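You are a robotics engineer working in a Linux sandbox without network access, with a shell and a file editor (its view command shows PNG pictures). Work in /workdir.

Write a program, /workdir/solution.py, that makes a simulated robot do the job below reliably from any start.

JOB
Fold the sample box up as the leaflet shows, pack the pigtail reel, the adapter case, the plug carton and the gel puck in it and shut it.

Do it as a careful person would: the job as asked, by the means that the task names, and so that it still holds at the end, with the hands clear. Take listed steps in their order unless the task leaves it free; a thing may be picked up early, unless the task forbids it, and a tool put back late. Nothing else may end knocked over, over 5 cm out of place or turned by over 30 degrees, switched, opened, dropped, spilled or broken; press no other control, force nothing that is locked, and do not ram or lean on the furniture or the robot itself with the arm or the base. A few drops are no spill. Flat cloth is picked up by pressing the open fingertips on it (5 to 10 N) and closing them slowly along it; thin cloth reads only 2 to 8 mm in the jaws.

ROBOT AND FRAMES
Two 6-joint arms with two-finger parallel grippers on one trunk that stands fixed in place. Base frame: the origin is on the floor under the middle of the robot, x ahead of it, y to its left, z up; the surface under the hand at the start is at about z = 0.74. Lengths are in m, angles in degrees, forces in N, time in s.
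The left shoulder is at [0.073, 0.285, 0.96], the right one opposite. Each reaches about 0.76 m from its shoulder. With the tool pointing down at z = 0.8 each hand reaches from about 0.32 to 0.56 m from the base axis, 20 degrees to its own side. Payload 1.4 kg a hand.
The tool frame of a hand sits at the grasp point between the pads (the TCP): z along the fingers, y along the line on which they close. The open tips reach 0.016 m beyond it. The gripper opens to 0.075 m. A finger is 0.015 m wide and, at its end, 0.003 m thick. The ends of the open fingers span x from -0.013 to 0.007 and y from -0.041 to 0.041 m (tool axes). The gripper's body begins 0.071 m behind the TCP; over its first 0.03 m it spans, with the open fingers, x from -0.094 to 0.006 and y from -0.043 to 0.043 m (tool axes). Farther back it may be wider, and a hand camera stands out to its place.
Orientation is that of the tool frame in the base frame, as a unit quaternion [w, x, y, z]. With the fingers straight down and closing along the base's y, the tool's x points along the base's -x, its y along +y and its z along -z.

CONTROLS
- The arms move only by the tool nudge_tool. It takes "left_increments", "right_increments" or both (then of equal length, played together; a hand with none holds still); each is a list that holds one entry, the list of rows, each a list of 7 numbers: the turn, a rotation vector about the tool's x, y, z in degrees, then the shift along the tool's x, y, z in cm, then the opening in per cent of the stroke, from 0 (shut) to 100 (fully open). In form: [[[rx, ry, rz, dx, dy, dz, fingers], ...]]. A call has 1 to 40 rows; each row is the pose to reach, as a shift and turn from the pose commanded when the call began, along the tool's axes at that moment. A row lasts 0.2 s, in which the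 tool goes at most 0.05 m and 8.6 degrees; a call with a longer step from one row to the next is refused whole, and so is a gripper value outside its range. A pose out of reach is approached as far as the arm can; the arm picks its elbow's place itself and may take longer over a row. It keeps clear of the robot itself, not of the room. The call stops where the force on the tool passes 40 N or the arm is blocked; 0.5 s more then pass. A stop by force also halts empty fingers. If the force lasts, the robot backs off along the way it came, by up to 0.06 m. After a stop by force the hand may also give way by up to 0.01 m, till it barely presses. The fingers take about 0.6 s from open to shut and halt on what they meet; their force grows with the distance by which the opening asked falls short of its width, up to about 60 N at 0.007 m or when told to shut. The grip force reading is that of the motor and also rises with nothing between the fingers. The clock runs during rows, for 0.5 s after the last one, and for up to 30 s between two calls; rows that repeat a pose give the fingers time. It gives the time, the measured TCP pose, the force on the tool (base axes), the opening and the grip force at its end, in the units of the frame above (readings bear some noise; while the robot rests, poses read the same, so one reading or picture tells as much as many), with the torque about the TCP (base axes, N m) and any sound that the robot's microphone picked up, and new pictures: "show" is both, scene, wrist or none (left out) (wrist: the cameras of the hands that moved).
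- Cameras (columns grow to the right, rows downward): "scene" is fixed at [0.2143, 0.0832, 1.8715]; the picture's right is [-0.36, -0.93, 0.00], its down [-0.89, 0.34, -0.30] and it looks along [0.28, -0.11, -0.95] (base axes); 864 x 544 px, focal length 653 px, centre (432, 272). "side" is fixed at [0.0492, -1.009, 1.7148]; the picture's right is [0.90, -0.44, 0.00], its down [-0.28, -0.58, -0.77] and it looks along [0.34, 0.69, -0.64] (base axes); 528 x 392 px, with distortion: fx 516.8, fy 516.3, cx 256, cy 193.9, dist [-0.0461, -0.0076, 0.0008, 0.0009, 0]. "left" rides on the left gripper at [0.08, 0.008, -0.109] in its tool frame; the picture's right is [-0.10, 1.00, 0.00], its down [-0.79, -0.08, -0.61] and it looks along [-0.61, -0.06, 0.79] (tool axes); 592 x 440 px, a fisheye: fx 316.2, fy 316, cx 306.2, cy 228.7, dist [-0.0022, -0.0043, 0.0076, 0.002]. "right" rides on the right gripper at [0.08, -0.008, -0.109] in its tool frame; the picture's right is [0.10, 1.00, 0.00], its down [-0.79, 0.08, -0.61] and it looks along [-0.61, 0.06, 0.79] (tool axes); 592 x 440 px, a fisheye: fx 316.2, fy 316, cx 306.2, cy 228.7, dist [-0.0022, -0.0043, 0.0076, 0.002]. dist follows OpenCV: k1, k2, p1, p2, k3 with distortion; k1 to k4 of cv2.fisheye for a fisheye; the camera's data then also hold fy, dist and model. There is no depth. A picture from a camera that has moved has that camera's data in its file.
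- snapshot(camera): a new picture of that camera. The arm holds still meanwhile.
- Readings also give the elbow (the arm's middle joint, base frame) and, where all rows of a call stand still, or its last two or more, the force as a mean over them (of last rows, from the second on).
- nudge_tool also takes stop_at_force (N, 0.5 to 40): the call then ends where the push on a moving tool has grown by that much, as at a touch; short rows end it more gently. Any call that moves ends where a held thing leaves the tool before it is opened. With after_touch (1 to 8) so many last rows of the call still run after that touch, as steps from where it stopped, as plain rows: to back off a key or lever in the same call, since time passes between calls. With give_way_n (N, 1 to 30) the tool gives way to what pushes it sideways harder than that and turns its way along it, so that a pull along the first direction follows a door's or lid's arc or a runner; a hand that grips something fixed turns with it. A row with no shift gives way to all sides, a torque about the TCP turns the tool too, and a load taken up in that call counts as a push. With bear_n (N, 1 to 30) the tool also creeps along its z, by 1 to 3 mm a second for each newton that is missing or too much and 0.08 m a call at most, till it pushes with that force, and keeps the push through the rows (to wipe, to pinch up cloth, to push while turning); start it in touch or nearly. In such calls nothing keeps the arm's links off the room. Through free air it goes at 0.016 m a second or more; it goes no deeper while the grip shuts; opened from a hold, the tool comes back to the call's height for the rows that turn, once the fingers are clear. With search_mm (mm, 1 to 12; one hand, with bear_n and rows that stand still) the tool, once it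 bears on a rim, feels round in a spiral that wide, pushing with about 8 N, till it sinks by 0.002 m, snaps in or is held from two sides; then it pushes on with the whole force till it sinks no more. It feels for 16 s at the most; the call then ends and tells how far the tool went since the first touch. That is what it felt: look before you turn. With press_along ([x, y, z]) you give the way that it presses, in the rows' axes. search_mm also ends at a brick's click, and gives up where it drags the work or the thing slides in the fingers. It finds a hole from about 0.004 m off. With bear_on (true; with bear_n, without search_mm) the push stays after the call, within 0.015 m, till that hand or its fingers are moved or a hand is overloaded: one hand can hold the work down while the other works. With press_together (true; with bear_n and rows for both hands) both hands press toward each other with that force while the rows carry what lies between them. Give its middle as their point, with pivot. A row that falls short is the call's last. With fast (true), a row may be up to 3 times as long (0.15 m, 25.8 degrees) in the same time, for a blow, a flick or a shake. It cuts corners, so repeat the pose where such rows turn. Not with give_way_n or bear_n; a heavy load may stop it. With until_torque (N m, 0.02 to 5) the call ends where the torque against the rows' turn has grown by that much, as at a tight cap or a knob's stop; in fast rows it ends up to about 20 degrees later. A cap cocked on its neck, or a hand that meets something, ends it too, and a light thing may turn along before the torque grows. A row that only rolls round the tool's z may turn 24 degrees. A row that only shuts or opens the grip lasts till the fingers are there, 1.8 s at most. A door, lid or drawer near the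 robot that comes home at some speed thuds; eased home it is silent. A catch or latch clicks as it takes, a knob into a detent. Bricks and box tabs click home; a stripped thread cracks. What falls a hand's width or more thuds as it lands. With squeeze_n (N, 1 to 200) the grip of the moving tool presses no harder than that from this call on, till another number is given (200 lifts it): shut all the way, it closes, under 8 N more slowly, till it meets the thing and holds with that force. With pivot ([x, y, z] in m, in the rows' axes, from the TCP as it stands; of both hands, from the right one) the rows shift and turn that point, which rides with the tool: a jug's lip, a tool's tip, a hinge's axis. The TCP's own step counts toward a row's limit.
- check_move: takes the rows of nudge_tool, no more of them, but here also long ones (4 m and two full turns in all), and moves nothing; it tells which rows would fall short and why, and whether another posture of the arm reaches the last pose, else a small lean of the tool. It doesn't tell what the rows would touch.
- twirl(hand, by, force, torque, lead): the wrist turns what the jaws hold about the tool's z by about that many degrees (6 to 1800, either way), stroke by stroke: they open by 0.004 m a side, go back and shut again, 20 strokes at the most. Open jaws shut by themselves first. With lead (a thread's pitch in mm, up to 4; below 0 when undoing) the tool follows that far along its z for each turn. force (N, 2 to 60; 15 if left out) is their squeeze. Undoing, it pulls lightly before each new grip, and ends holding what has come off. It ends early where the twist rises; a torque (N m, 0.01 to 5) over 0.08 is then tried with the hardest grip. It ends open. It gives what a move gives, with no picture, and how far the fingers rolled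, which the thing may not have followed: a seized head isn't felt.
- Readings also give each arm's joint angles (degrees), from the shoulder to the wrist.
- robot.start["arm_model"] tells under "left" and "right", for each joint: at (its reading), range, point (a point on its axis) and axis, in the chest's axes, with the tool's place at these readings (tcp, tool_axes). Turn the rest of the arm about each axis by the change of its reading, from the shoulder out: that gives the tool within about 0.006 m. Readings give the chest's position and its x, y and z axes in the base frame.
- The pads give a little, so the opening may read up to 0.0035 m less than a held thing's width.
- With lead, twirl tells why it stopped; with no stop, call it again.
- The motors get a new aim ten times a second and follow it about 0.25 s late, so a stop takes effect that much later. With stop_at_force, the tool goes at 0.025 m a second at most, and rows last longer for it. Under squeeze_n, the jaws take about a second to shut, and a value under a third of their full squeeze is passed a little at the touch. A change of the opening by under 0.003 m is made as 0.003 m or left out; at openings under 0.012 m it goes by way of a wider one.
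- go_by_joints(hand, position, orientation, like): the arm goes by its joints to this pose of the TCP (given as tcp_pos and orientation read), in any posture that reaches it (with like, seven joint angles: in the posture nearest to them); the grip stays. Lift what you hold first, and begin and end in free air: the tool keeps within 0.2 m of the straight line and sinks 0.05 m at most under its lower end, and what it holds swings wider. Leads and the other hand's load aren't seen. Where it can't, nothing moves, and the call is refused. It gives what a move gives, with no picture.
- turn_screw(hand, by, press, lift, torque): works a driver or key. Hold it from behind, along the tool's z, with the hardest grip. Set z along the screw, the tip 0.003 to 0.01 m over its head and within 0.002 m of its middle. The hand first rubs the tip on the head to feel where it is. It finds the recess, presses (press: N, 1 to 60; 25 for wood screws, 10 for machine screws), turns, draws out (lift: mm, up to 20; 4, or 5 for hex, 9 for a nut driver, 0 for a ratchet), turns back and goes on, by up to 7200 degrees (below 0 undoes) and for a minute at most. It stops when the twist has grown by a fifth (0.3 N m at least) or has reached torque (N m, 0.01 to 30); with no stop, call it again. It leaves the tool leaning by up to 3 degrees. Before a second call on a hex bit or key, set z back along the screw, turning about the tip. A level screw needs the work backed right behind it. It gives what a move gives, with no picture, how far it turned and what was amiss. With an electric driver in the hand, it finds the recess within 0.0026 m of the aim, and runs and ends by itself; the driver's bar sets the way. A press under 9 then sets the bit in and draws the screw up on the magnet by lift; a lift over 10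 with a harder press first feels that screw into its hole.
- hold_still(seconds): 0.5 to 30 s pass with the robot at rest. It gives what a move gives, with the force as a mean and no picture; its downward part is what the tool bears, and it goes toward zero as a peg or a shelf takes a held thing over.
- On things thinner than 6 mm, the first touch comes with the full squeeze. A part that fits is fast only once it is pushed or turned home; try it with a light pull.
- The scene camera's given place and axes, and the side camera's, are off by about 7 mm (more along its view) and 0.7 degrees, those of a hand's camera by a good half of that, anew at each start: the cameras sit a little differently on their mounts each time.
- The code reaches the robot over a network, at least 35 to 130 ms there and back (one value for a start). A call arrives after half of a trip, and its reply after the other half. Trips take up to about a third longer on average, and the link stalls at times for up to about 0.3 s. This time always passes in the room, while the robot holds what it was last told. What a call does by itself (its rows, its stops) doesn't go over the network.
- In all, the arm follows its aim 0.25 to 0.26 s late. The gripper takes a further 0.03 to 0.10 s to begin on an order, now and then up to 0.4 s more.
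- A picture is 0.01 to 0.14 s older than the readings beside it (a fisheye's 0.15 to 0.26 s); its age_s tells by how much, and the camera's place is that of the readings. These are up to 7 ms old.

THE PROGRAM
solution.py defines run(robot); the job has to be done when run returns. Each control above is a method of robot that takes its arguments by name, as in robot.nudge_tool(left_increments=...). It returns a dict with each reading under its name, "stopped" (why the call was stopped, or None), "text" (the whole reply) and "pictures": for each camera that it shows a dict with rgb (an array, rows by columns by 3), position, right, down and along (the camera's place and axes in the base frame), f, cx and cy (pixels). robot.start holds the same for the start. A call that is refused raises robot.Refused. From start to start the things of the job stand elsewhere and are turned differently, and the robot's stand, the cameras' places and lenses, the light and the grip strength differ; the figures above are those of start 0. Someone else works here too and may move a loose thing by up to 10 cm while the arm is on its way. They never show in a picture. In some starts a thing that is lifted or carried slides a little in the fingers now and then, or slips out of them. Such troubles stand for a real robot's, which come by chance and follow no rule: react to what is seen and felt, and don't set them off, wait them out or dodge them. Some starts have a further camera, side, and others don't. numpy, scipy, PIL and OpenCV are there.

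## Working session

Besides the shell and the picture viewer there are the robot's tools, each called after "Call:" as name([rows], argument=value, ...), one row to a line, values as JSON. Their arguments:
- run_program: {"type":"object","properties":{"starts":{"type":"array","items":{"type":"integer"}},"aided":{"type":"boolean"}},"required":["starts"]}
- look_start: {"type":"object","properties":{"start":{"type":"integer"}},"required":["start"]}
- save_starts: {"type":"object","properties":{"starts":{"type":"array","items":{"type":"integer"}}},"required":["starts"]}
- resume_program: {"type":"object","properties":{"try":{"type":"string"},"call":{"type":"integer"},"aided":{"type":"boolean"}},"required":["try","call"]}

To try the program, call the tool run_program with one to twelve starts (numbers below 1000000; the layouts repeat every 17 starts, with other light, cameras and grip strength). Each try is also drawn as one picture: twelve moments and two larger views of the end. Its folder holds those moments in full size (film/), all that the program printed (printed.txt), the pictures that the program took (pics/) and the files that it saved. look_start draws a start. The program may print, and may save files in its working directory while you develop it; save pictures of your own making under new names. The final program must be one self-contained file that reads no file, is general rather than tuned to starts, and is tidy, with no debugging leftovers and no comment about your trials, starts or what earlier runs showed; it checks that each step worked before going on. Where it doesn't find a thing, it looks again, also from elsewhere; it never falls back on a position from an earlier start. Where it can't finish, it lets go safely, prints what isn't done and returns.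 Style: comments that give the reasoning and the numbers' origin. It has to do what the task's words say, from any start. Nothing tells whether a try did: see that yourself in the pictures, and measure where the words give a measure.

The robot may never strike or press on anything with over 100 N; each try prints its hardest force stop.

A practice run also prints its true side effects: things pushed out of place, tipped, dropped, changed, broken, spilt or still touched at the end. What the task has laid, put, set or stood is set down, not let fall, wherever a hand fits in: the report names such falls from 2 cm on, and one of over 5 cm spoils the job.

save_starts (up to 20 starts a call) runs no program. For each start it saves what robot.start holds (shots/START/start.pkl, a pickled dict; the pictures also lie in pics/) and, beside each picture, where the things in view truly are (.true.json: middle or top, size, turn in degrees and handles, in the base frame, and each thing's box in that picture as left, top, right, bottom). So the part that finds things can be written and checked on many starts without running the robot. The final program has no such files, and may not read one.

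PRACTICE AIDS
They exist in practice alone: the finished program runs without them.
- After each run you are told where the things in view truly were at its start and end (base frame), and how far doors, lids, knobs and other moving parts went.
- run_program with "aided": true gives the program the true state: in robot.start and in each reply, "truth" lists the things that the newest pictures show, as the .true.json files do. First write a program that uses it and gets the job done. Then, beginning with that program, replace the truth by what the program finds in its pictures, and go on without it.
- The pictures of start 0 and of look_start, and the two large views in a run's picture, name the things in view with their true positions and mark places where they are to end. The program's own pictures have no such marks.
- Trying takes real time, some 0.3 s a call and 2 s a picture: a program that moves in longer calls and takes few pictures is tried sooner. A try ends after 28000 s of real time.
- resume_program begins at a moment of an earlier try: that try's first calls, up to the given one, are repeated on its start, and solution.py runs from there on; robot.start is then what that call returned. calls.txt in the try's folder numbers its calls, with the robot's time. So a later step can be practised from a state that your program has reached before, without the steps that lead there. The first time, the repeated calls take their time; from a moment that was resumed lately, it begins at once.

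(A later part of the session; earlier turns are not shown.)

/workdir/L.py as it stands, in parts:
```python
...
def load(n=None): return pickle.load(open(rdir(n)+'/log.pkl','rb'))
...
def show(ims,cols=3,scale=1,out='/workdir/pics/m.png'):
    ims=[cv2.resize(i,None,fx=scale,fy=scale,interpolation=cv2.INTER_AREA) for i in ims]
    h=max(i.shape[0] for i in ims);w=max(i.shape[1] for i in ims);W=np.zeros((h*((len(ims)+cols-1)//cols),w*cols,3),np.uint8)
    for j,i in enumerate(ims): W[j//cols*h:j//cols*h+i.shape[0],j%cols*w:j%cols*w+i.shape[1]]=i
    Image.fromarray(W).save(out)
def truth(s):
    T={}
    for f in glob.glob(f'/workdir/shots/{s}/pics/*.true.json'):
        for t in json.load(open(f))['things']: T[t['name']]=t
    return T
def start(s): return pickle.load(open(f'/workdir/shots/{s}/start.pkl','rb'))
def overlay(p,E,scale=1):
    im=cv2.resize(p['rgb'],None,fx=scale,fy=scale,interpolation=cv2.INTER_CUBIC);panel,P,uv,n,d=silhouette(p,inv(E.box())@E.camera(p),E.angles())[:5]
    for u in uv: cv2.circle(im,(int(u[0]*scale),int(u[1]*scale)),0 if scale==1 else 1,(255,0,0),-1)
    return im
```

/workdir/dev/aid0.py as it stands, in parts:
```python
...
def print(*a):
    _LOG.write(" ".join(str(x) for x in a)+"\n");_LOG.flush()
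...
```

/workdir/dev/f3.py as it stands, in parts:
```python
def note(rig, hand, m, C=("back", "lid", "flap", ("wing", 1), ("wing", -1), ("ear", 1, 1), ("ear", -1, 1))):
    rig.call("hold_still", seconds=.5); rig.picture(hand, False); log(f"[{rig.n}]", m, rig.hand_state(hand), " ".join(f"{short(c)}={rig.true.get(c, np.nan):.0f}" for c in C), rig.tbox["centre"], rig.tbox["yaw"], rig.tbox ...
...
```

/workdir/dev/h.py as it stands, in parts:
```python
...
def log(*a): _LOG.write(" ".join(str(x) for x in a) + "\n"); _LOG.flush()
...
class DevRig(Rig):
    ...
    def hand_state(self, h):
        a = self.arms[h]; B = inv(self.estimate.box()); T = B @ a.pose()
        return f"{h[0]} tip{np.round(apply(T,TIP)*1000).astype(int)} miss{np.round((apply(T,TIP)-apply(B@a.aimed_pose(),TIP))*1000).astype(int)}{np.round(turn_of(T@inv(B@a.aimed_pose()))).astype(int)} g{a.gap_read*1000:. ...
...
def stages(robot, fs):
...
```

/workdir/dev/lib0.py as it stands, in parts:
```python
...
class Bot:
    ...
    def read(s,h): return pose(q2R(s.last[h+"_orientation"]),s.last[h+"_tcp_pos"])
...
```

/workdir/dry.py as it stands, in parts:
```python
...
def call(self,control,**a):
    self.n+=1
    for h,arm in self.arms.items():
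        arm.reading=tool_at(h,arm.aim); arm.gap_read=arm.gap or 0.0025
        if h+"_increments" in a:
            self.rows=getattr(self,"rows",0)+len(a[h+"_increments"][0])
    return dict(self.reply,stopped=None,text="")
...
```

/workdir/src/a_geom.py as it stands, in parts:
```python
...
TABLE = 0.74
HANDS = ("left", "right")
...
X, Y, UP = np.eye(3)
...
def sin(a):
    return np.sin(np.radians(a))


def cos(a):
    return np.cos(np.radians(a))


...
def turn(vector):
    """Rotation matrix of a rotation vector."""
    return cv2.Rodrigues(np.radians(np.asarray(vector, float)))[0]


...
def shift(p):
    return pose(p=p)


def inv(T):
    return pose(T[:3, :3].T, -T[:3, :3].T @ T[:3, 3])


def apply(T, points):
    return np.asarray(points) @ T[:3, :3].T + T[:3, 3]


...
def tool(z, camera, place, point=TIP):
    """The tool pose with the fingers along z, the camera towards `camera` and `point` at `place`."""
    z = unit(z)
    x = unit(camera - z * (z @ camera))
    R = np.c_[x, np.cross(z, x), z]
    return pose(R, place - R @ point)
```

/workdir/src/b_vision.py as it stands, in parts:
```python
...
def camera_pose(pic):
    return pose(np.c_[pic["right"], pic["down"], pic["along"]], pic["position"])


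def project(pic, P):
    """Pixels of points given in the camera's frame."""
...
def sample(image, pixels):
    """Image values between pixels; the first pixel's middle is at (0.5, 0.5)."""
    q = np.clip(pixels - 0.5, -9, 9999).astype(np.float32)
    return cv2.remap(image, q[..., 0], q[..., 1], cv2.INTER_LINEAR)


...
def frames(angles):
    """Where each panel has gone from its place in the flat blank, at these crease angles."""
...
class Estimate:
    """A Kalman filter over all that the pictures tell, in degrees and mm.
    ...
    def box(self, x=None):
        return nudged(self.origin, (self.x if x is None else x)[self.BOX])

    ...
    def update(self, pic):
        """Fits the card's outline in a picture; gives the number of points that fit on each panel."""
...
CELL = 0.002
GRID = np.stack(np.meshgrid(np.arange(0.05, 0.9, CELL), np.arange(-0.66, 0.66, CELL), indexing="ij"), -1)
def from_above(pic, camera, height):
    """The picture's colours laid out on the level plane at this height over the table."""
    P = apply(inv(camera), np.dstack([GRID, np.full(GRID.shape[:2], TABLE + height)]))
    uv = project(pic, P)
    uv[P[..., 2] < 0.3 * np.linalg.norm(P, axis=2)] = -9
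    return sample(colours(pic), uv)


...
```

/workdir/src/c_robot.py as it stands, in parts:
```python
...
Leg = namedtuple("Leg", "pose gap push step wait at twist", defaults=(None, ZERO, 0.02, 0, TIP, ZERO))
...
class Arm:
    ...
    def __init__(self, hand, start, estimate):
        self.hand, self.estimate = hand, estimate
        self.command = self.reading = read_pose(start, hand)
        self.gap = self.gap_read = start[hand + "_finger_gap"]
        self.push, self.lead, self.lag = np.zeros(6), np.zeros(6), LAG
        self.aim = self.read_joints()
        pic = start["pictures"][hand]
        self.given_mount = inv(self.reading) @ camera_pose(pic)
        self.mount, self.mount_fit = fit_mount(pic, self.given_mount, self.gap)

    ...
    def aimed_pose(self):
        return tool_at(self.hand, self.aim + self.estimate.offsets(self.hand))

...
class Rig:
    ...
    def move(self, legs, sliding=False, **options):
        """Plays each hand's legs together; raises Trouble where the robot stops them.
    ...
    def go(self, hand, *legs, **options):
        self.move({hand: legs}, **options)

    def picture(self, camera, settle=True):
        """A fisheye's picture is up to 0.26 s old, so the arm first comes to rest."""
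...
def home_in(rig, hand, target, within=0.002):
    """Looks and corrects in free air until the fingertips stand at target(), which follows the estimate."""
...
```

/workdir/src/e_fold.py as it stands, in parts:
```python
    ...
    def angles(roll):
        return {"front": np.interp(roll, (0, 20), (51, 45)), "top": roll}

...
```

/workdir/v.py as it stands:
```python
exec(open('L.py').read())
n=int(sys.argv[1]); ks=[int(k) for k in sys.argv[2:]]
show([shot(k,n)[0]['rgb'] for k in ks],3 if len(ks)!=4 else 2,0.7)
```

```bash
cd /workdir && ls runs/052_start8 runs/052_start8/film | head -80; cat runs/052_start8/log.txt | cut -c1-220; cat runs/051_start8/log.txt | cut -c1-220; cat resume.txt; cat dryx.py
```

```text
runs/052_start8:
calls.txt
ck_tuck.pkl
film
film.png
log.txt
p592.pkl
p595.pkl
p598.pkl
p601.pkl
p604.pkl
p607.pkl
p610.pkl
p613.pkl
p616.pkl
p619.pkl
p622.pkl
p625.pkl
pics
printed.txt
sag.txt
solution.py

runs/052_start8/film:
00_760s.png
01_760s.png
02_760s.png
03_801s.png
04_801s.png
05_801s.png
06_801s.png
07_801s.png
08_801s.png
09_843s.png
10_843s.png
11_843s.png
70.07791350027678 57.88133063009206
[592] look left n203 l tip[ -1 -95  85] miss[ 0 -1 -4][ 0 -1  0] g0.0/46 F[-2 -1 -1] box 0.439 0.046 0 y-175 t0 e[-4 -5  0]-1 front=89/89 top=82/79 inner=97/99 back=90/91 lid=71/70 flap=57/58 S+=89/89 E+-=90/88 E++=90/84
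[595] look left n202 l tip[ -1 -92  88] miss[-1 -1  0][0 0 0] g0.0/46 F[-2 -1 -2] box 0.439 0.046 0 y-175 t0 e[-4 -5  0]-1 
[598] (np.float64(70.07791350027678), np.float64(60.88133063009206)) l tip[  4 -78  74] miss[ 3  4 -3][ 0 -1  0] g0.0/46 F[0 0 2] back=90 lid=82 flap=57 W+=87 W-=88 E++=90 E-+=90 [0.435, 0.051, 0.741] -175.0 0
      r tip[11 47 38] miss[  7  -2 -12][ 0 -1  0] g60.9/0 F[2 1 2]
[601] (np.float64(70.07791350027678), 75) l tip[  2 -68  72] miss[ 2 10  0][ 1 -1 -1] g0.0/46 F[-1 -1  0] back=90 lid=82 flap=57 W+=87 W-=88 E++=90 E-+=90 [0.433, 0.054, 0.741] -176.0 0
      r tip[12 43 39] miss[  8  -6 -11][ 0 -1  1] g60.9/0 F[1 2 1]
[604] (np.float64(70.07791350027678), 90) l tip[  6 -57  71] miss[ 6 15  3][ 2 -1 -1] g0.0/46 F[1 0 0] back=90 lid=79 flap=57 W+=87 W-=88 E++=90 E-+=90 [0.427, 0.062, 0.741] -176.0 0
      r tip[17 35 41] miss[ 14 -14  -9][-1 -1  2] g60.9/0 F[-1  0  1]
[607] (np.float64(70.07791350027678), 104) l tip[  3 -47  72] miss[ 3 18  7][ 3  0 -2] g0.0/46 F[-1  0  1] back=90 lid=78 flap=57 W+=87 W-=88 E++=90 E-+=90 [0.426, 0.063, 0.741] -176.0 0
      r tip[18 33 43] miss[ 15 -16  -7][-1 -2  2] g60.9/0 F[1 1 1]
[610] (76, 104) l tip[  4 -49  57] miss[ 4 17  7][ 3  0 -2] g0.0/46 F[0 0 3] back=90 lid=84 flap=51 W+=87 W-=88 E++=90 E-+=90 [0.425, 0.073, 0.741] -176.0 0
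      r tip[20 23 40] miss[ 16 -25  -7][-3 -1  3] g60.9/0 F[ 1  1 -1]
[613] (80, 102) l tip[  4 -49  56] miss[ 4 19 10][ 4  0 -2] g0.0/46 F[0 0 4] back=90 lid=84 flap=46 W+=87 W-=88 E++=90 E-+=90 [0.425, 0.073, 0.741] -176.0 0
      r tip[19 22 38] miss[ 15 -26  -6][-4 -1  3] g60.9/0 F[1 1 0]
[616] (83, 100) l tip[  5 -48  54] miss[ 5 21 16][ 5  0 -2] g0.0/46 F[1 0 5] back=90 lid=85 flap=40 W+=87 W-=88 E++=90 E-+=90 [0.425, 0.073, 0.741] -176.0 0
      r tip[18 22 38] miss[ 14 -27  -4][-4 -1  3] g60.9/0 F[3 2 2]
[619] left off l tip[  1 -87  53] miss[ 1 11 13][ 5 -1 -1] g0.0/46 F[1 2 4] back=90 lid=87 flap=23 W+=87 W-=88 E++=90 E-+=90 [0.425, 0.072, 0.741] -176.0 0
[622] right off r tip[ 6 64 70] miss[ 2 -5  1][-1 -1  0] g60.9/0 F[-1  0 -2] back=90 lid=87 flap=24 W+=87 W-=88 E++=90 E-+=90 [0.425, 0.072, 0.741] -176.0 0
[625] later r tip[ 6 64 70] miss[ 2 -4  2][-1 -1  0] g60.9/0 F[-1  0  0] back=91 lid=87 flap=24 W+=87 W-=88 E++=90 E-+=90 [0.425, 0.072, 0.742] -176.0 0
=== mark tuck call 626 t=843
[556] look left n160 l tip[  0 -72  62] miss[ 0  0 -1][0 0 0] g50.0/0 F[0 0 1] box 0.435 0.046 0 y-175 t0 e[-3 -4  0]-1 front=89/89 top=81/79 inner=98/99 back=32/30 flap=58/58 S+=89/89 E+-=90/88 E++=83/83 W+=87/86 S-=89/
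wall grip [ 0.  0. -1.] [ 1. -0.  0.] 0.0086
[562] under r tip[  2 171  77] miss[ 2  4 -3][1 0 0] g0.0/46 F[ 0  0 -1] back=43 lid=0 flap=58 W+=87 W-=88 E++=83 E-+=83 [0.435, 0.046, 0.742] -175.0 0
[565] up r tip[ 4 61 83] miss[-1  0  4][-1  1  0] g39.9/0 F[0 2 3] back=91 lid=27 flap=58 W+=87 W-=88 E++=90 E-+=90 [0.435, 0.046, 0.742] -175.0 0
[568] fence l tip[ -1 -73  41] miss[-1  1 -3][0 0 0] g17.8/1 F[ 1 -3  1] back=91 lid=30 flap=58 W+=87 W-=88 E++=90 E-+=90 [0.434, 0.048, 0.742] -176.0 0
[571] 40 r tip[ 4 58 71] miss[-1  1  1][0 0 0] g50.0/1 F[1 2 4] back=91 lid=38 flap=58 W+=87 W-=88 E++=90 E-+=90 [0.439, 0.048, 0.741] -175.0 0
[574] 50 r tip[ 4 55 67] miss[-1  2  3][-1  0  0] g54.8/0 F[1 4 6] back=91 lid=44 flap=57 W+=87 W-=88 E++=90 E-+=90 [0.439, 0.048, 0.741] -175.0 0
[577] 58 r tip[ 4 54 64] miss[0 1 5][-1 -1 -1] g57.8/0 F[2 4 7] back=91 lid=51 flap=57 W+=87 W-=88 E++=90 E-+=90 [0.439, 0.047, 0.741] -175.0 0
[580] 66 r tip[ 4 53 48] miss[ 0  3 -5][0 0 0] g60.9/1 F[1 2 4] back=90 lid=69 flap=57 W+=87 W-=88 E++=90 E-+=90 [0.439, 0.046, 0.741] -175.0 0
[583] look left n162 l tip[   6 -118   77] miss[ 3  1 -6][ 1 -1  0] g0.0/46 F[ 0  0 -1] box 0.439 0.046 0 y-175 t0 e[-5 -6  0]-1 inner=97/99 back=90/93 lid=71/68 E++=90/83 E-+=90/83
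[585] look right n127 r tip[ 6 54 48] miss[ 1  2 -6][1 0 0] g60.9/1 F[0 1 3] box 0.439 0.046 0 y-175 t0 e[-4 -4  0]-1 back=90/91
[586] look scene n239  box 0.439 0.046 0 y-175 t0 e[-4 -5  0]-1 
[588] free l tip[   5 -118   77] miss[ 3  1 -6][ 1 -1  0] g0.0/46 F[-1  0  1] back=90 lid=71 flap=57 W+=87 W-=88 E++=90 E-+=90 [0.439, 0.046, 0.741] -175.0 0
=== mark over call 589 t=802
051_start8 over
```

```bash
cd /workdir && cat > dev/f4.py <<'EOF'
exec(open('/workdir/dev/f3.py').read())
def s_clear(rig):
    rig.move({h: [Leg(shift(.06 * UP) @ rig.arms[h].aimed_pose(), step=.006)] for h in HANDS}, sliding=True); note(rig, "left", "up")
    rig.call("hold_still", seconds=10); note(rig, "left", "later"); rig.picture("scene")
def run(robot): stages(robot, [("tuck", None), ("clear", s_clear)])
EOF
./mk f4; echo "052_start8 tuck" > resume.txt; python3 dry.py
```

```text
mark clear 630 20
```

Call:
resume_program(try="052_start8", call=626, aided=true)

```text
start 8: the program ran to its end; ended at 859 s after 8 calls; force stops 0; side effects: wb box flap is still touched; picture: runs/053_start8/film.png
truly, at the start (base frame, m): sample box middle [0.405, -0.031, 0.741], turned -89.0 degrees; pigtail reel middle [0.48, 0.312, 0.75], turned 4.0 degrees; sample box inside top [0.406, -0.031, 0.743], turned -89.0 degrees; adapter case middle [0.579, -0.227, 0.75], turned -121.0 degrees; plug carton middle [0.269, 0.209, 0.749], turned -17.0 degrees; gel puck middle [0.45, -0.275, 0.749], turned 174.0 degrees; sample box left front ear middle [0.302, 0.082, 0.741], turned to -0.0 degrees (shut 90.0, open 0.0); sample box left side middle [0.403, 0.083, 0.741], turned to 0.0 degrees (shut 90.0, open 0.0); sample box front wall middle [0.305, -0.032, 0.741],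 turned to -0.0 degrees (shut 90.0, open 0.0); sample box wall top middle [0.279, -0.032, 0.741], turned to -0.0 degrees (shut 90.0, open 0.0); sample box inner wall middle [0.254, -0.032, 0.741], turned to 0.0 degrees (shut 90.0, open 0.0); sample box left back ear middle [0.502, 0.084, 0.741], turned to 0.0 degrees (shut 90.0, open 0.0); sample box back wall middle [0.504, -0.03, 0.741], turned to -0.0 degrees (shut 90.0, open 0.0); sample box right front ear middle [0.304, -0.146, 0.741], turned to -0.0 degrees (shut 90.0, open 0.0); sample box left lid wing middle [0.6, 0.076, 0.741], turned to 0.0 degrees (shut 90.0, open 0.0); sample box right side middle [0.406, -0.145, 0.741], turned to 0.0 degrees (shut 90.0, open 0.0)
truly, at the end (base frame, m): sample box middle [0.426, 0.072, 0.742], turned -176.0 degrees; pigtail reel middle [0.355, 0.446, 0.75], turned 17.0 degrees; sample box inside top [0.426, 0.071, 0.743], turned -176.0 degrees; adapter case middle [0.453, -0.444, 0.75], turned 179.0 degrees; plug carton middle [0.461, 0.48, 0.749], turned 0.0 degrees; gel puck middle [0.366, -0.446, 0.749], turned 83.0 degrees; sample box lid flap middle [0.421, 0.135, 0.848], turned to 42.0 degrees (shut 90.0, open 0.0); sample box wall top middle [0.421, 0.146, 0.787], turned to 81.7 degrees (shut 90.0, open 0.0); sample box inner wall middle [0.421, 0.142, 0.765], turned to 97.3 degrees (shut 90.0, open 0.0); sample box front wall middle [0.421, 0.149, 0.764], turned to 89.4 degrees (shut 90.0, open 0.0); sample box lid middle [0.427, 0.054, 0.82], turned to 68.6 degrees (shut 90.0, open 0.0); sample box back wall middle [0.431, -0.007, 0.764], turned to 83.5 degrees (shut 90.0, open 0.0); sample box right front ear middle [0.358, 0.141, 0.765], turned to 89.6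 degrees (shut 90.0, open 0.0); sample box left lid wing middle [0.513, 0.07, 0.806], turned to 88.4 degrees (shut 90.0, open 0.0); sample box right back ear middle [0.364, -0.005, 0.764], turned to 89.0 degrees (shut 90.0, open 0.0); sample box right lid wing middle [0.338, 0.059, 0.806], turned to 87.3 degrees (shut 90.0, open 0.0)
truly, parts that move: sample box left front ear turns from 90 (shut) to 0 (open) degrees: -0 at the start, -0 to -0 on the way, -0 at the end; sample box left side turns from 90 (shut) to 0 (open) degrees: 0 at the start, 0 to 88.9 on the way, 88.9 at the end; sample box front wall turns from 90 (shut) to 0 (open) degrees: -0 at the start, -0 to 89.4 on the way, 89.4 at the end; sample box wall top turns from 90 (shut) to 0 (open) degrees: -0 at the start, -0 to 81.7 on the way, 81.7 at the end; sample box inner wall turns from 90 (shut) to 0 (open) degrees: 0 at the start, 0 to 97.3 on the way, 97.3 at the end; sample box left back ear turns from 90 (shut) to 0 (open) degrees: 0 at the start, 0 to 0 on the way, 0 at the end; sample box back wall turns from 90 (shut) to 0 (open) degrees: -0 at the start, -0 to 90.6 on the way, 83.5 at the end; sample box right front ear turns from 90 (shut) to 0 (open) degrees: -0 at the start, -0 to 89.6 on the way, 89.6 at the end
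```

```bash
cd /workdir && ./lg | cut -c1-200
```

```text
[629] up l tip[  1 -94 108] miss[0 4 7][3 0 0] g0.0/46 F[ 0  0 -1] back=84 lid=69 flap=42 W+=87 W-=88 E++=89 E-+=90 [0.426, 0.072, 0.742] -176.0 0
[632] later l tip[ -1 -95 109] miss[-1  3  8][3 0 0] g0.0/46 F[ 0  0 -1] back=84 lid=69 flap=42 W+=87 W-=88 E++=89 E-+=90 [0.426, 0.072, 0.742] -176.0 0
=== mark clear call 634 t=859
```

```bash
cd /workdir && cat > dev/f4.py <<'EOF'
exec(open('/workdir/dev/f3.py').read())
def cradle(rig, rise, flap, tilt, r=.026, clear=0., push=(0, 0), back=86, **more):
    """left: one fingertip on the flap's face, the other on the lid; the lid rises at `rise`"""
    B, F = rig.estimate.box(), frames({"back": back, "lid": 180 - back - rise, "flap": flap})
    low, across = apply(F["flap"], [0, .2645 + r, -clear]), Y * cos(tilt) + UP * sin(tilt)
    n = -F["lid"][:3, 2]; gap = (apply(F["lid"], [0, .26, -clear]) - low) @ n / (across @ n)
    T = tool(Y * sin(tilt) - UP * cos(tilt), X, low + gap / 2 * across)
    return Leg(B @ T, gap, B[:3, :3] @ np.array([0, *push]), .006)._replace(**more)
def behind(rig, force=0, clear=0., height=.034, **more):
    B = rig.estimate.box(); z = turn(8 * Y) @ turn(-8 * UP) @ (-Y * sin(35) - UP * cos(35))
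    return Leg(B @ tool(z, X, np.array([0, .083 + clear, height])), 0, -force * B[:3, 1], .01)._replace(**more)
def s_cradle(rig):
    E = rig.estimate; A = E.angles(); rise, flap = 180 - A["back"] - A["lid"], A["flap"]; log(rise, flap)
    def near(): return cradle(rig, rise, flap, 35, clear=.008, back=A["back"])
    rig.go("left", near()._replace(pose=shift(.02 * UP) @ near().pose, step=.015), near()); home_in(rig, "left", lambda: near().pose)
    rig.go("left", cradle(rig, rise + 1, flap + 8, 35, push=(1, -1), back=A["back"], wait=2), sliding=True); note(rig, "left", "on")
    T = rig.arms["right"].aimed_pose(); B = E.box()
    rig.go("right", Leg(T), Leg(shift(.02 * UP + .03 * B[:3, 1]) @ T), behind(rig, 0, .02, .07), behind(rig, 0, .01), behind(rig, 1), sliding=True); note(rig, "right", "fence")
def s_tuck(rig):
    E = rig.estimate
    for rise, f, force, down in ((22, 75, 3, 2), (22, 90, 5.5, 1.5), (21, 104, 7.5, 1), (15, 104, 7.5, 2), (10, 100, 7.5, 4)):
        rig.move({"left": [cradle(rig, rise, f, 35, push=(force, -down), wait=2)], "right": [behind(rig, force - 1, wait=2)]}, sliding=True)
        note(rig, "left", (rise, f)); log("     ", rig.hand_state("right"))
def on_top(rig, rise, tilt, gap, down, u=.122, **more):
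    B, F = rig.estimate.box(), frames({"back": 86, "lid": 94 - rise})["lid"]
    T = tool(Y * sin(tilt) - UP * cos(tilt), X, apply(F, [0, .1213 + u, 0]) - gap / 2 * (Y * cos(tilt) + UP * sin(tilt)))
    return Leg(B @ T, gap, -down * UP, .006)._replace(**more)
def s_shut(rig):
    rig.move({"left": [on_top(rig, 10, 20, .04, 4, wait=2)], "right": [behind(rig, 0, wait=2)]}, sliding=True); note(rig, "left", "rolled")
    for rise, down in ((6, 5), (2, 7), (0, 12)):
        rig.go("left", on_top(rig, rise, 8, .055, down, wait=2), sliding=True); note(rig, "left", rise)
    rig.call("hold_still", seconds=6)
    rig.go("right", behind(rig, 0, .03), behind(rig, 0, .05, .1)); note(rig, "left", "right off")
    rig.go("left", on_top(rig, 0, 8, .055, 0), on_top(rig, 8, 8, .055, 0), on_top(rig, 30, 8, .055, 0), sliding=True); note(rig, "left", "left off")
    rig.call("hold_still", seconds=20); note(rig, "left", "later")
def run(robot): stages(robot, [("over", None), ("cradle", s_cradle), ("tuck", s_tuck), ("shut", s_shut)])
EOF
./mk f4; echo "051_start8 over" > resume.txt; python3 dry.py
```

```text
19.083338606183432 57.88133063009206
mark cradle 594 25
      r tip[ 0 83 34] miss[0 0 0][0 0 0] g2.5/1 F[0 1 2]
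      r tip[ 0 83 34] miss[0 0 0][0 0 0] g2.5/1 F[0 1 2]
      r tip[ 0 83 34] miss[0 0 0][0 0 0] g2.5/1 F[0 1 2]
      r tip[ 0 83 34] miss[0 0 0][0 0 0] g2.5/1 F[0 1 2]
      r tip[ 0 83 34] miss[0 0 0][0 0 0] g2.5/1 F[0 1 2]
mark tuck 604 67
mark shut 619 114
```

Call:
resume_program(try="051_start8", call=589, aided=true)

```text
start 8: the program ran to its end; ended at 879 s after 56 calls; force stops 0; side effects: none; picture: runs/054_start8/film.png
truly, at the start (base frame, m): sample box middle [0.405, -0.031, 0.741], turned -89.0 degrees; pigtail reel middle [0.48, 0.312, 0.75], turned 4.0 degrees; sample box inside top [0.406, -0.031, 0.743], turned -89.0 degrees; adapter case middle [0.579, -0.227, 0.75], turned -121.0 degrees; plug carton middle [0.269, 0.209, 0.749], turned -17.0 degrees; gel puck middle [0.45, -0.275, 0.749], turned 174.0 degrees; sample box left front ear middle [0.302, 0.082, 0.741], turned to -0.0 degrees (shut 90.0, open 0.0); sample box left side middle [0.403, 0.083, 0.741], turned to 0.0 degrees (shut 90.0, open 0.0); sample box front wall middle [0.305, -0.032, 0.741], turned to -0.0 degrees (shut 90.0, open 0.0); sample box wall top middle [0.279, -0.032, 0.741], turned to -0.0 degrees (shut 90.0, open 0.0); sample box inner wall middle [0.254, -0.032, 0.741], turned to 0.0 degrees (shut 90.0, open 0.0); sample box left back ear middle [0.502, 0.084, 0.741], turned to 0.0 degrees (shut 90.0, open 0.0); sample box back wall middle [0.504, -0.03, 0.741], turned to -0.0 degrees (shut 90.0, open 0.0); sample box right front ear middle [0.304, -0.146, 0.741], turned to -0.0 degrees (shut 90.0, open 0.0); sample box left lid wing middle [0.6, 0.076, 0.741], turned to 0.0 degrees (shut 90.0, open 0.0); sample box right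 side middle [0.406, -0.145, 0.741], turned to 0.0 degrees (shut 90.0, open 0.0)
truly, at the end (base frame, m): sample box middle [0.437, 0.07, 0.741], turned -174.0 degrees; pigtail reel middle [0.355, 0.446, 0.75], turned 17.0 degrees; adapter case middle [0.453, -0.444, 0.75], turned 179.0 degrees; plug carton middle [0.461, 0.48, 0.749], turned 0.0 degrees; gel puck middle [0.366, -0.446, 0.749], turned 83.0 degrees; sample box lid middle [0.438, 0.062, 0.794], turned to 87.5 degrees (shut 90.0, open 0.0); sample box lid flap middle [0.431, 0.134, 0.783], turned to 90.1 degrees (shut 90.0, open 0.0); sample box wall top middle [0.43, 0.143, 0.787], turned to 82.6 degrees (shut 90.0, open 0.0); sample box inner wall middle [0.431, 0.139, 0.765], turned to 96.4 degrees (shut 90.0, open 0.0); sample box front wall middle [0.43, 0.146, 0.764], turned to 89.4 degrees (shut 90.0, open 0.0); sample box right front ear middle [0.367, 0.137, 0.765], turned to 89.6 degrees (shut 90.0, open 0.0); sample box back wall middle [0.445, -0.008, 0.764], turned to 86.7 degrees (shut 90.0, open 0.0); sample box right lid wing middle [0.35, 0.058, 0.777], turned to 87.3 degrees (shut 90.0, open 0.0); sample box left side middle [0.529, 0.079, 0.764], turned to 88.8 degrees (shut 90.0, open 0.0); sample box right side middle [0.346, 0.061, 0.764], turned to 88.8 degrees (shut 90.0, open 0.0); sample box right back ear middle [0.378, -0.01, 0.764], turned to 89.3 degrees (shut 90.0, open 0.0)
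truly, parts that move: sample box left front ear turns from 90 (shut) to 0 (open) degrees: -0 at the start, -0 to -0 on the way, -0 at the end; sample box left side turns from 90 (shut) to 0 (open) degrees: 0 at the start, 0 to 88.8 on the way, 88.8 at the end; sample box front wall turns from 90 (shut) to 0 (open) degrees: -0 at the start, -0 to 89.4 on the way, 89.4 at the end; sample box wall top turns from 90 (shut) to 0 (open) degrees: -0 at the start, -0 to 82.6 on the way, 82.6 at the end; sample box inner wall turns from 90 (shut) to 0 (open) degrees: 0 at the start, 0 to 97.3 on the way, 96.4 at the end; sample box left back ear turns from 90 (shut) to 0 (open) degrees: 0 at the start, 0 to 0 on the way, 0 at the end; sample box back wall turns from 90 (shut) to 0 (open) degrees: -0 at the start, -0 to 90.5 on the way, 86.7 at the end; sample box right front ear turns from 90 (shut) to 0 (open) degrees: -0 at the start, -0 to 89.6 on the way, 89.6 at the end
```

```bash
cd /workdir && ./lg | cut -c1-200
```

```text
19.083338606183432 57.88133063009206
[592] look left n167 l tip[ -3 -75  92] miss[-1 -1 -2][0 0 0] g33.0/0 F[0 0 1] box 0.439 0.046 0 y-175 t0 e[-4 -5  0]-1 front=89/89 top=82/79 inner=97/99 back=90/91 lid=72/70 flap=57/58 S+=89/89 E+-=9
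[595] look left n164 l tip[  1 -76  91] miss[ 1 -3 -2][0 0 1] g33.0/0 F[-3  0  1] box 0.439 0.046 0 y-175 t0 e[-4 -5  0]-1 
[598] look left n164 l tip[  2 -73  92] miss[ 2 -1 -2][0 0 0] g33.0/0 F[-1  0  0] box 0.439 0.046 0 y-175 t0 e[-4 -5  0]-1 
[602] on l tip[  1 -64  84] miss[ 0  1 -2][0 0 0] g30.0/0 F[0 0 2] back=90 lid=73 flap=57 W+=87 W-=88 E++=90 E-+=90 [0.439, 0.046, 0.741] -175.0 0
[605] fence r tip[ 1 84 33] miss[ 0  2 -1][0 0 0] g0.0/45 F[2 0 1] back=90 lid=73 flap=57 W+=87 W-=88 E++=90 E-+=90 [0.439, 0.046, 0.741] -175.0 0
=== mark cradle call 606 t=818
[609] (22, 75) l tip[  4 -55  84] miss[ 4  2 -5][0 0 0] g30.0/1 F[ 2 -2  1] back=89 lid=73 flap=66 W+=87 W-=88 E++=90 E-+=90 [0.437, 0.041, 0.741] -175.0 0
      r tip[ 0 84 33] miss[ 0  1 -1][0 0 1] g0.0/45 F[0 2 0]
[612] (22, 90) l tip[  4 -44  86] miss[4 7 1][1 0 0] g33.2/0 F[ 2 -4  2] back=86 lid=73 flap=90 W+=87 W-=88 E++=89 E-+=90 [0.437, 0.042, 0.741] -175.0 0
      r tip[ 1 84 33] miss[ 1  1 -1][0 0 1] g0.0/45 F[1 5 1]
[615] (21, 104) l tip[  1 -31  88] miss[ 1 15  7][ 3  0 -1] g33.2/1 F[ 1 -4  1] back=84 lid=70 flap=117 W+=87 W-=88 E++=89 E-+=90 [0.438, 0.044, 0.741] -176.0 0
      r tip[ 1 82 34] miss[ 1 -1  0][0 0 1] g0.0/45 F[ 0  3 -1]
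[618] (15, 104) l tip[  1 -28  77] miss[ 0 18  9][ 4  0 -1] g34.2/2 F[ 0 -2  3] back=85 lid=72 flap=127 W+=87 W-=88 E++=89 E-+=90 [0.438, 0.045, 0.741] -176.0 0
      r tip[ 1 81 34] miss[ 1 -2  0][0 0 1] g0.0/45 F[0 3 0]
[621] (10, 100) l tip[  1 -29  62] miss[ 1 18  6][ 4  0 -1] g38.6/3 F[-1 -2  2] back=86 lid=78 flap=126 W+=87 W-=88 E++=89 E-+=90 [0.438, 0.046, 0.741] -176.0 0
      r tip[ 1 80 35] miss[ 1 -3  1][-1  0  1] g0.0/45 F[0 3 0]
=== mark tuck call 622 t=831
[625] rolled l tip[ -2 -58  55] miss[-2  1 -7][0 1 0] g38.9/4 F[ 2 -1  2] back=90 lid=80 flap=117 W+=87 W-=88 E++=90 E-+=90 [0.439, 0.062, 0.741] -175.0 0
[628] 6 l tip[ -2 -62  52] miss[-2  7 -5][2 1 0] g54.8/0 F[3 0 4] back=87 lid=87 flap=90 W+=87 W-=88 E++=89 E-+=90 [0.439, 0.066, 0.741] -175.0 0
[631] 2 l tip[ -3 -63  51] miss[-3  6  2][2 1 0] g54.6/0 F[1 2 8] back=87 lid=87 flap=90 W+=87 W-=88 E++=89 E-+=90 [0.439, 0.066, 0.741] -175.0 0
[634] 0 l tip[ -3 -63  50] miss[-3  6  6][2 1 0] g54.6/0 F[ 1  1 16] back=87 lid=88 flap=90 W+=87 W-=88 E++=89 E-+=90 [0.439, 0.066, 0.741] -175.0 0
[638] right off l tip[ -3 -63  49] miss[-3  6  5][1 1 0] g54.6/0 F[ 1  1 17] back=87 lid=88 flap=90 W+=87 W-=88 E++=89 E-+=90 [0.439, 0.066, 0.741] -175.0 0
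[641] left off l tip[ -1 -53 100] miss[-1 -1 -4][0 0 0] g54.8/0 F[ 0  0 -2] back=87 lid=88 flap=90 W+=87 W-=88 E++=89 E-+=90 [0.437, 0.07, 0.741] -174.0 0
[644] later l tip[ -2 -51 103] miss[-2  1 -1][0 0 0] g54.8/0 F[0 0 0] back=87 lid=88 flap=90 W+=87 W-=88 E++=89 E-+=90 [0.437, 0.07, 0.741] -174.0 0
=== mark shut call 645 t=879
```

View /workdir/runs/054_start8/film.png

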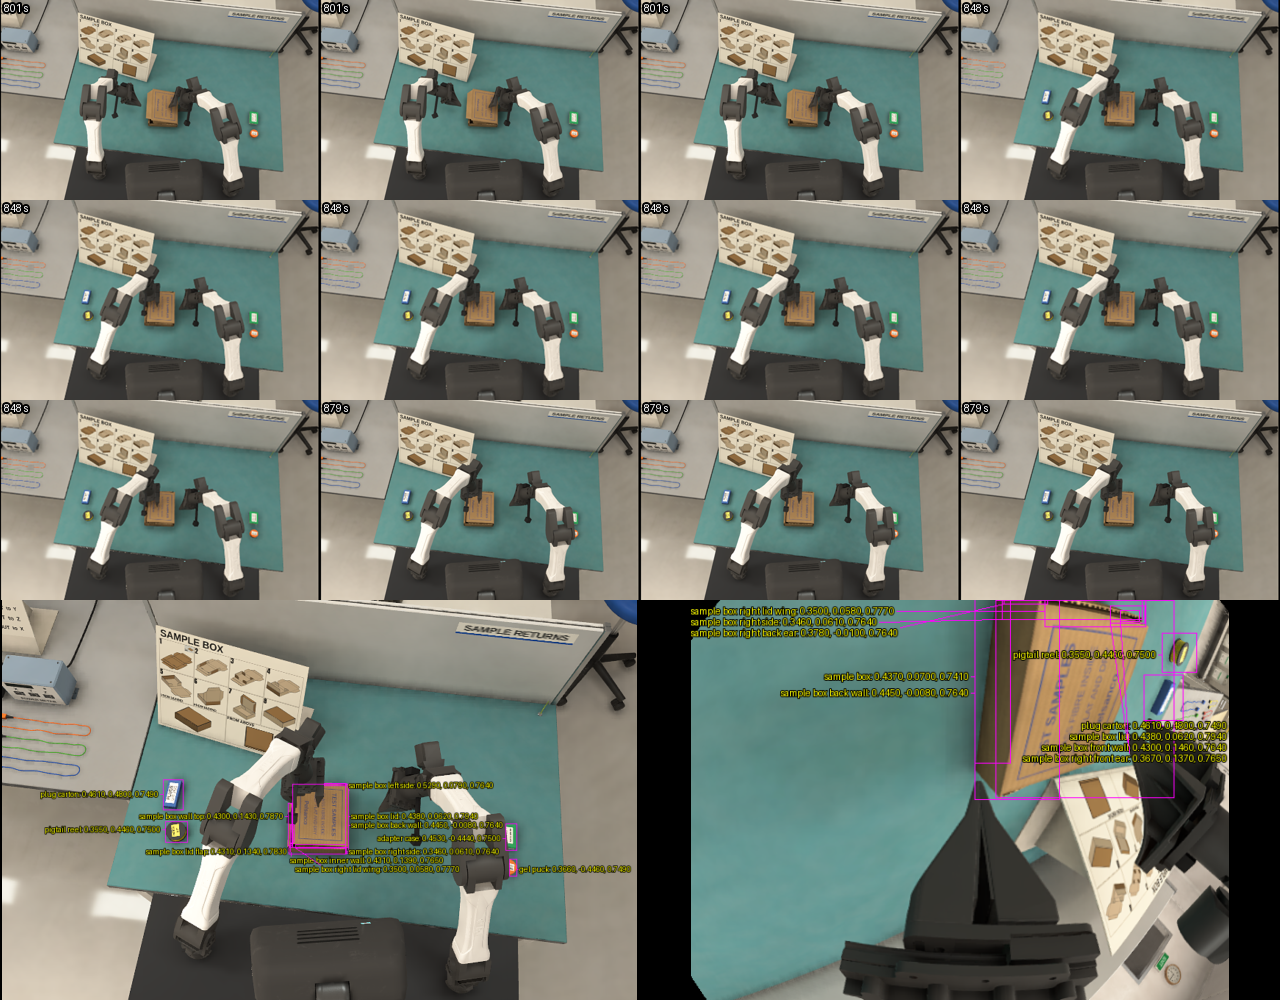

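```bash
cd /workdir && grep -v " look " runs/043_start8/log.txt | sed -n '/mark turn/,$p' | cut -c1-230; echo; grep -v " look " runs/043_start1/log.txt | sed -n '/mark slide/,$p' | cut -c1-230 | head -20; ls runs/043_start1/*.pkl | tail -8
```

```text
=== mark turn call 276 t=417
[287] tilted: r tip[96 16 98] miss[0 1 0][1 0 0] g2.1/59 F[-1 -1  0] box 0.396 0.026 69 y-176 t15 e[ -2   8 -69]-3 back=2/0 S+=73/79
[289] before: l tip[  15 -177  124] miss[ 0 -1 -4][-1  0  0] g60.1/0 F[1 0 0] box 0.395 0.026 67 y-176 t16 e[ -1   8 -67]-3 
[292] pinched: l tip[  6 -95 105] miss[-2 -2 -2][0 1 0] g2.3/60 F[-1 -1  0] box 0.395 0.024 77 y-177 t15 e[ -1  10 -77]-2 back=-0/0 S+=80/79
[296] down: l tip[   7 -109   14] miss[-1 -5 -3][-1  0  1] g2.3/60 F[ 2 -1  5] box 0.395 0.037 0 y-177 t0 e[-1 -3  0]-2 front=28/0 top=2/0
[299] held: l tip[  6 -75  36] miss[-2 -1  2][1 0 0] g2.3/60 F[1 0 7] box 0.393 0.034 0 y-178 t0 e[1 0 0]-1 front=91/30 E+-=91/82 E--=91/83
[304] state: box 0.393 0.037 1 y-178 t0 e[ 1  9 -1]-1 
=== mark front call 305 t=464
[316] held: l tip[   0 -107   26] miss[-1  1 -7][1 0 0] g2.5/26 F[ 1 -2  4] box 0.392 0.037 1 y-178 t0 e[ 2  5 -1]-1 front=21/57 top=101/0 inner=12/0
[321] state: box 0.386 0.040 1 y-178 t0 e[ 1  1 -1]-1 
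=== mark curl call 322 t=488
[335] rolled: l tip[  3 -57  45] miss[ 1  7 31][ 3 -1  0] g32.1/23 F[ 3 -7 19] box 0.388 0.040 0 y-178 t0 e[-3 -2  0]-2 front=92/35 top=41/62 inner=56/0 S+=83/78 E+-=106/82 S-=83/77 E--=105/83
[340] squeezed: l tip[  0 -65  48] miss[ 0  8 32][3 0 1] g0.0/46 F[ 2 -3 17] box 0.388 0.040 0 y-178 t0 e[-3 -2  0]-2 front=91/35 top=68/62 inner=23/0 E+-=104/82 E--=104/83 E-+=83/82
[346] dragged 24: l tip[  3 -67  41] miss[ 3  6 26][3 0 0] g0.0/46 F[ 2 -2 30] box 0.388 0.040 0 y-178 t0 e[-3 -2  0]-2 top=78/62 inner=17/0 S+=88/78 S-=88/77 E--=104/83 E-+=82/82
[352] squeezed: l tip[ -6 -52  30] miss[-6 21  7][5 1 0] g0.0/3 F[2 0 3] box 0.388 0.040 0 y-178 t0 e[-3 -2  0]-2 front=87/35 top=89/62 inner=46/0 S+=89/78 E+-=89/82 S-=89/77 E--=89/83
[358] dragged 24: l tip[ -9 -52   1] miss[ -9  21 -22][5 3 0] g0.0/3 F[0 2 7] box 0.388 0.040 0 y-178 t0 e[-3 -2  0]-2 front=89/35 top=97/62 inner=61/0
[364] squeezed: l tip[ -5 -52  35] miss[-5 21  6][5 1 0] g0.0/0 F[1 1 4] box 0.387 0.043 0 y-178 t0 e[-2 -5  0]-2 front=84/35 top=79/62 inner=46/0
[370] dragged 24: l tip[ -6 -55   4] miss[ -6  18 -25][4 2 0] g0.0/0 F[0 2 4] box 0.387 0.043 0 y-178 t0 e[-2 -5  0]-2 front=89/35 top=97/62 inner=61/0
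Traceback (most recent call last):
  File "solution.py", line 1359, in stages
    for n, f in fs: f(rig); rig.mark(n)
                    ~^^^^^
  File "solution.py", line 1407, in s_roll
    roll_front(rig); seat_tabs(rig); let_up(rig, "right"); rig.last = {}; rig.note("rolled", "left")
                     ~~~~~~~~~^^^^^
  File "solution.py", line 1291, in seat_tabs
    raise Trouble("the tabs haven't clicked into their slots")
<run_path>.Trouble: the tabs haven't clicked into their slots


=== mark slide call 63 t=108
[85] ear up: r tip[75 67 38] miss[-35 -22   0][-5  5  1] g43.9/0 F[-1  4 -1] box 0.388 -0.036 0 y-86 t0 e[10 -1  0]-0 
[100] under: r tip[118 118  21] miss[13 15  2][ 3 -3 -2] g40.1/1 F[ 5  3 -1] box 0.388 -0.036 0 y-86 t0 e[10 -3  0]0 
Traceback (most recent call last):
  File "solution.py", line 1359, in stages
    for n, f in fs: f(rig); rig.mark(n)
                    ~^^^^^
  File "solution.py", line 1391, in f
    def f(rig): fold_side(rig, hand); check(rig, ("side", side_of(rig, hand)), 70)
                ~~~~~~~~~^^^^^^^^^^^
  File "solution.py", line 1132, in fold_side
    shut_on_card(rig, hand, bending(rig, G, side, slope, spring(side, slope), 0.16, ear))
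    ~~~~~~~~~~~~^^^^^^^^^^^^^^^^^^^^^^^^^^^^^^^^^^^^^^^^^^^^^^^^^^^^^^^^^^^^^^^^^^^^^^^^^
  File "solution.py", line 1014, in shut_on_card
    raise Trouble(f"the {hand} hand hasn't got the card")
<run_path>.Trouble: the right hand hasn't got the card

runs/043_start1/p073.pkl
runs/043_start1/p076.pkl
runs/043_start1/p085.pkl
runs/043_start1/p088.pkl
runs/043_start1/p091.pkl
runs/043_start1/p094.pkl
runs/043_start1/p097.pkl
runs/043_start1/p100.pkl
```

```bash
cd /workdir && cat > t.py <<'EOF'
exec(open('L.py').read())
ims=[]
for s in range(17):
    st=start(s); p=st['pictures']['scene']
    # top view
    P=apply(inv(camera_pose(p)),np.dstack([GRID,np.full(GRID.shape[:2],TABLE)])); im=sample(p['rgb'],project(p,P))
    im=np.ascontiguousarray(im[::-1,::-1]); 
    for x in (.2,.4,.6,.8): cv2.line(im,(0,int((.9-x)/CELL)),(659,int((.9-x)/CELL)),(255,255,0),1)
    for y in (-.4,-.2,0,.2,.4): cv2.line(im,(int((.66-y)/CELL),0),(int((.66-y)/CELL),424),(255,255,0),1)
    cv2.putText(im,str(s),(10,50),0,1.5,(255,0,0),3); ims.append(im)
show(ims,5,.48)
EOF
python3 t.py
```

```text
(no output)
```

View /workdir/pics/m.png

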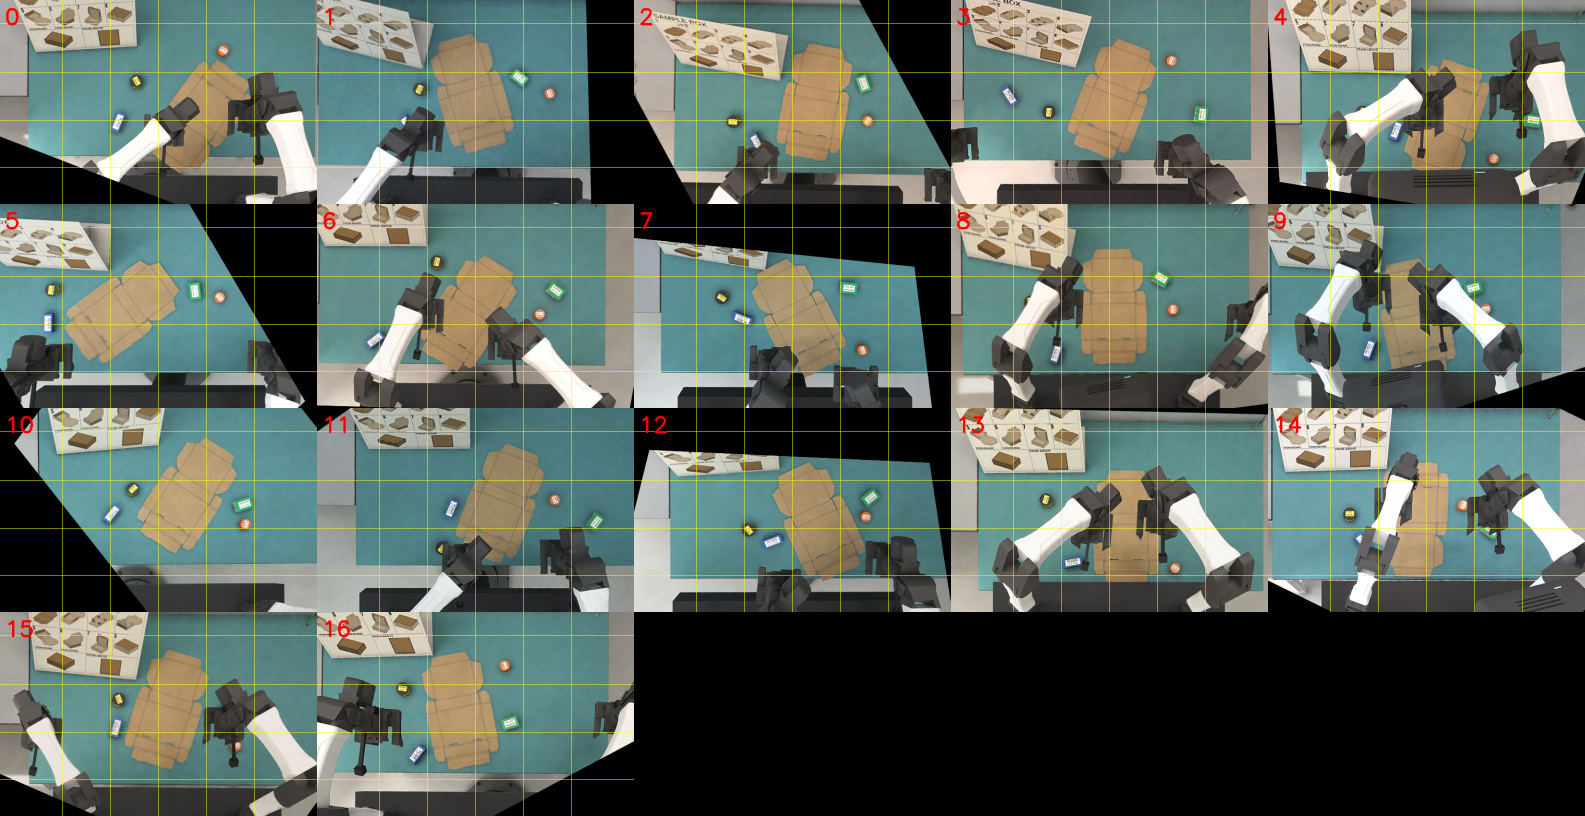

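```bash
cd /workdir && cat > t.py <<'EOF'
exec(open('L.py').read())
for s in range(17):
    st=start(s); M=0
    p=st['pictures']['scene']
    a,b,_=np.moveaxis(from_above(p,camera_pose(p),0),-1,0); mat=np.uint8((np.hypot(a,b)<.1)&(a!=0))
    mat=cv2.morphologyEx(mat,cv2.MORPH_OPEN,np.ones((5,5),np.uint8)); c=GRID[mat>0]
    band=c[(c[:,0]>.28)&(c[:,0]<.52)]
    T=truth(s)
    print(s,'near',c[:,0].min().round(3),'y',band[:,1].min().round(3),band[:,1].max().round(3),'side' in st['pictures'],[np.round(T[n]['centre'][:2],2).tolist() if n in T else None for n in ('pigtail reel','plug carton','adapter case','gel puck')],[k for k in T if not k.startswith('sample box')and k not in ('pigtail reel','plug carton','adapter case','gel puck')])
EOF
python3 t.py; grep -E "look|ear up" runs/043_start1/log.txt | sed -n '6,14p' | cut -c1-200; python3 v.py 43 1 2>/dev/null; cat > t.py <<'EOF'
exec(open('L.py').read())
ims=[]
for k in (73,76,85,88):
    p,e,_,_=pickle.load(open(f'runs/043_start1/p{k:03d}.pkl','rb')); E=Estimate(); E.__dict__.update(e); ims.append(overlay(p,E))
show(ims,2)
EOF
python3 t.py
```

```text
0 near 0.248 y -0.652 0.54 True [[0.55, 0.1], [0.38, 0.17], [0.53, -0.44], [0.67, -0.26]] []
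1 near 0.2 y -0.478 0.654 True [[0.51, 0.22], [0.36, 0.27], [0.56, -0.19], [0.5, -0.32]] []
2 near 0.174 y -0.614 0.488 True [[0.4, 0.24], [0.32, 0.15], [0.57, -0.29], [0.42, -0.31]] []
3 near 0.232 y -0.588 0.606 True [[0.44, 0.24], [0.51, 0.4], [0.43, -0.38], [0.65, -0.26]] []
4 near 0.138 y -0.66 0.52 True [[0.42, 0.24], [0.35, 0.1], [0.39, -0.46], [0.23, -0.3]] []
5 near 0.198 y -0.462 0.658 True [[0.54, 0.43], [0.4, 0.44], [0.53, -0.16], [0.5, -0.26]] []
6 near 0.23 y -0.54 0.65 True [[0.66, 0.16], [0.34, 0.41], [0.55, -0.33], [0.45, -0.27]] []
7 near 0.196 y -0.554 0.548 True [[0.51, 0.29], [0.42, 0.21], [0.55, -0.23], [0.29, -0.28]] []
8 near 0.192 y -0.58 0.61 True [[0.48, 0.31], [0.27, 0.21], [0.58, -0.23], [0.45, -0.28]] []
9 near 0.194 y -0.56 0.644 True [[0.48, 0.4], [0.28, 0.24], [0.53, -0.19], [0.44, -0.24]] []
10 near 0.248 y -0.66 0.416 True [[0.55, 0.11], [0.45, 0.2], [0.48, -0.34], [0.4, -0.35]] []
11 near 0.246 y -0.66 0.496 True [[0.31, 0.14], [0.48, 0.1], [0.42, -0.49], [0.51, -0.33]] []
12 near 0.19 y -0.632 0.508 True [[0.4, 0.17], [0.35, 0.07], [0.53, -0.33], [0.45, -0.31]] []
13 near 0.14 y -0.64 0.546 True [[0.51, 0.26], [0.25, 0.15], [0.43, -0.28], [0.23, -0.27]] []
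14 near 0.188 y -0.552 0.642 True [[0.45, 0.32], [0.34, 0.27], [0.39, -0.26], [0.49, -0.14]] []
15 near 0.18 y -0.66 0.534 True [[0.54, 0.18], [0.42, 0.19], [0.48, -0.26], [0.35, -0.3]] []
16 near 0.228 y -0.552 0.568 True [[0.58, 0.3], [0.31, 0.24], [0.44, -0.14], [0.68, -0.11]] []
[59] look right n230 r tip[113 -34  55] miss[0 2 2][0 0 0] g0.0/0 F[0 0 0] box 0.388 -0.036 1 y-86 t0 e[ 6 -3 -1]-0 
[62] look scene n299  box 0.388 -0.036 1 y-86 t0 e[ 9 -2 -1]-0 
[66] look left n159 l tip[-41  30  18] miss[-1 -2 -1][0 0 0] g8.2/0 F[0 0 0] box 0.388 -0.036 1 y-86 t0 e[ 9 -2 -1]-0 
[70] look right n74 r tip[121 107  11] miss[-1 -3 -3][0 0 0] g46.6/0 F[ 1 -3  1] box 0.388 -0.036 0 y-86 t0 e[ 9 -2  0]-0 
[73] look right n73 r tip[120 107  11] miss[ 2 -4 -5][-1  0  0] g46.6/0 F[ 0 -4  0] box 0.388 -0.036 0 y-86 t0 e[10 -2  0]-0 
[76] look right n74 r tip[120 111  18] miss[0 0 2][0 0 0] g46.6/0 F[ 0 -4  1] box 0.388 -0.036 0 y-86 t0 e[10 -1  0]-0 
[85] ear up: r tip[75 67 38] miss[-35 -22   0][-5  5  1] g43.9/0 F[-1  4 -1] box 0.388 -0.036 0 y-86 t0 e[10 -1  0]-0 
[88] look right n99 r tip[139 101  40] miss[ 2 -2  2][0 0 0] g43.9/0 F[ 1 -4  0] box 0.388 -0.036 0 y-86 t0 e[10 -1  0]-0 
[91] look right n144 r tip[143 104  33] miss[0 3 1][0 0 0] g39.9/0 F[-1 -1  1] box 0.388 -0.036 0 y-86 t0 e[10 -3  0]0 
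```

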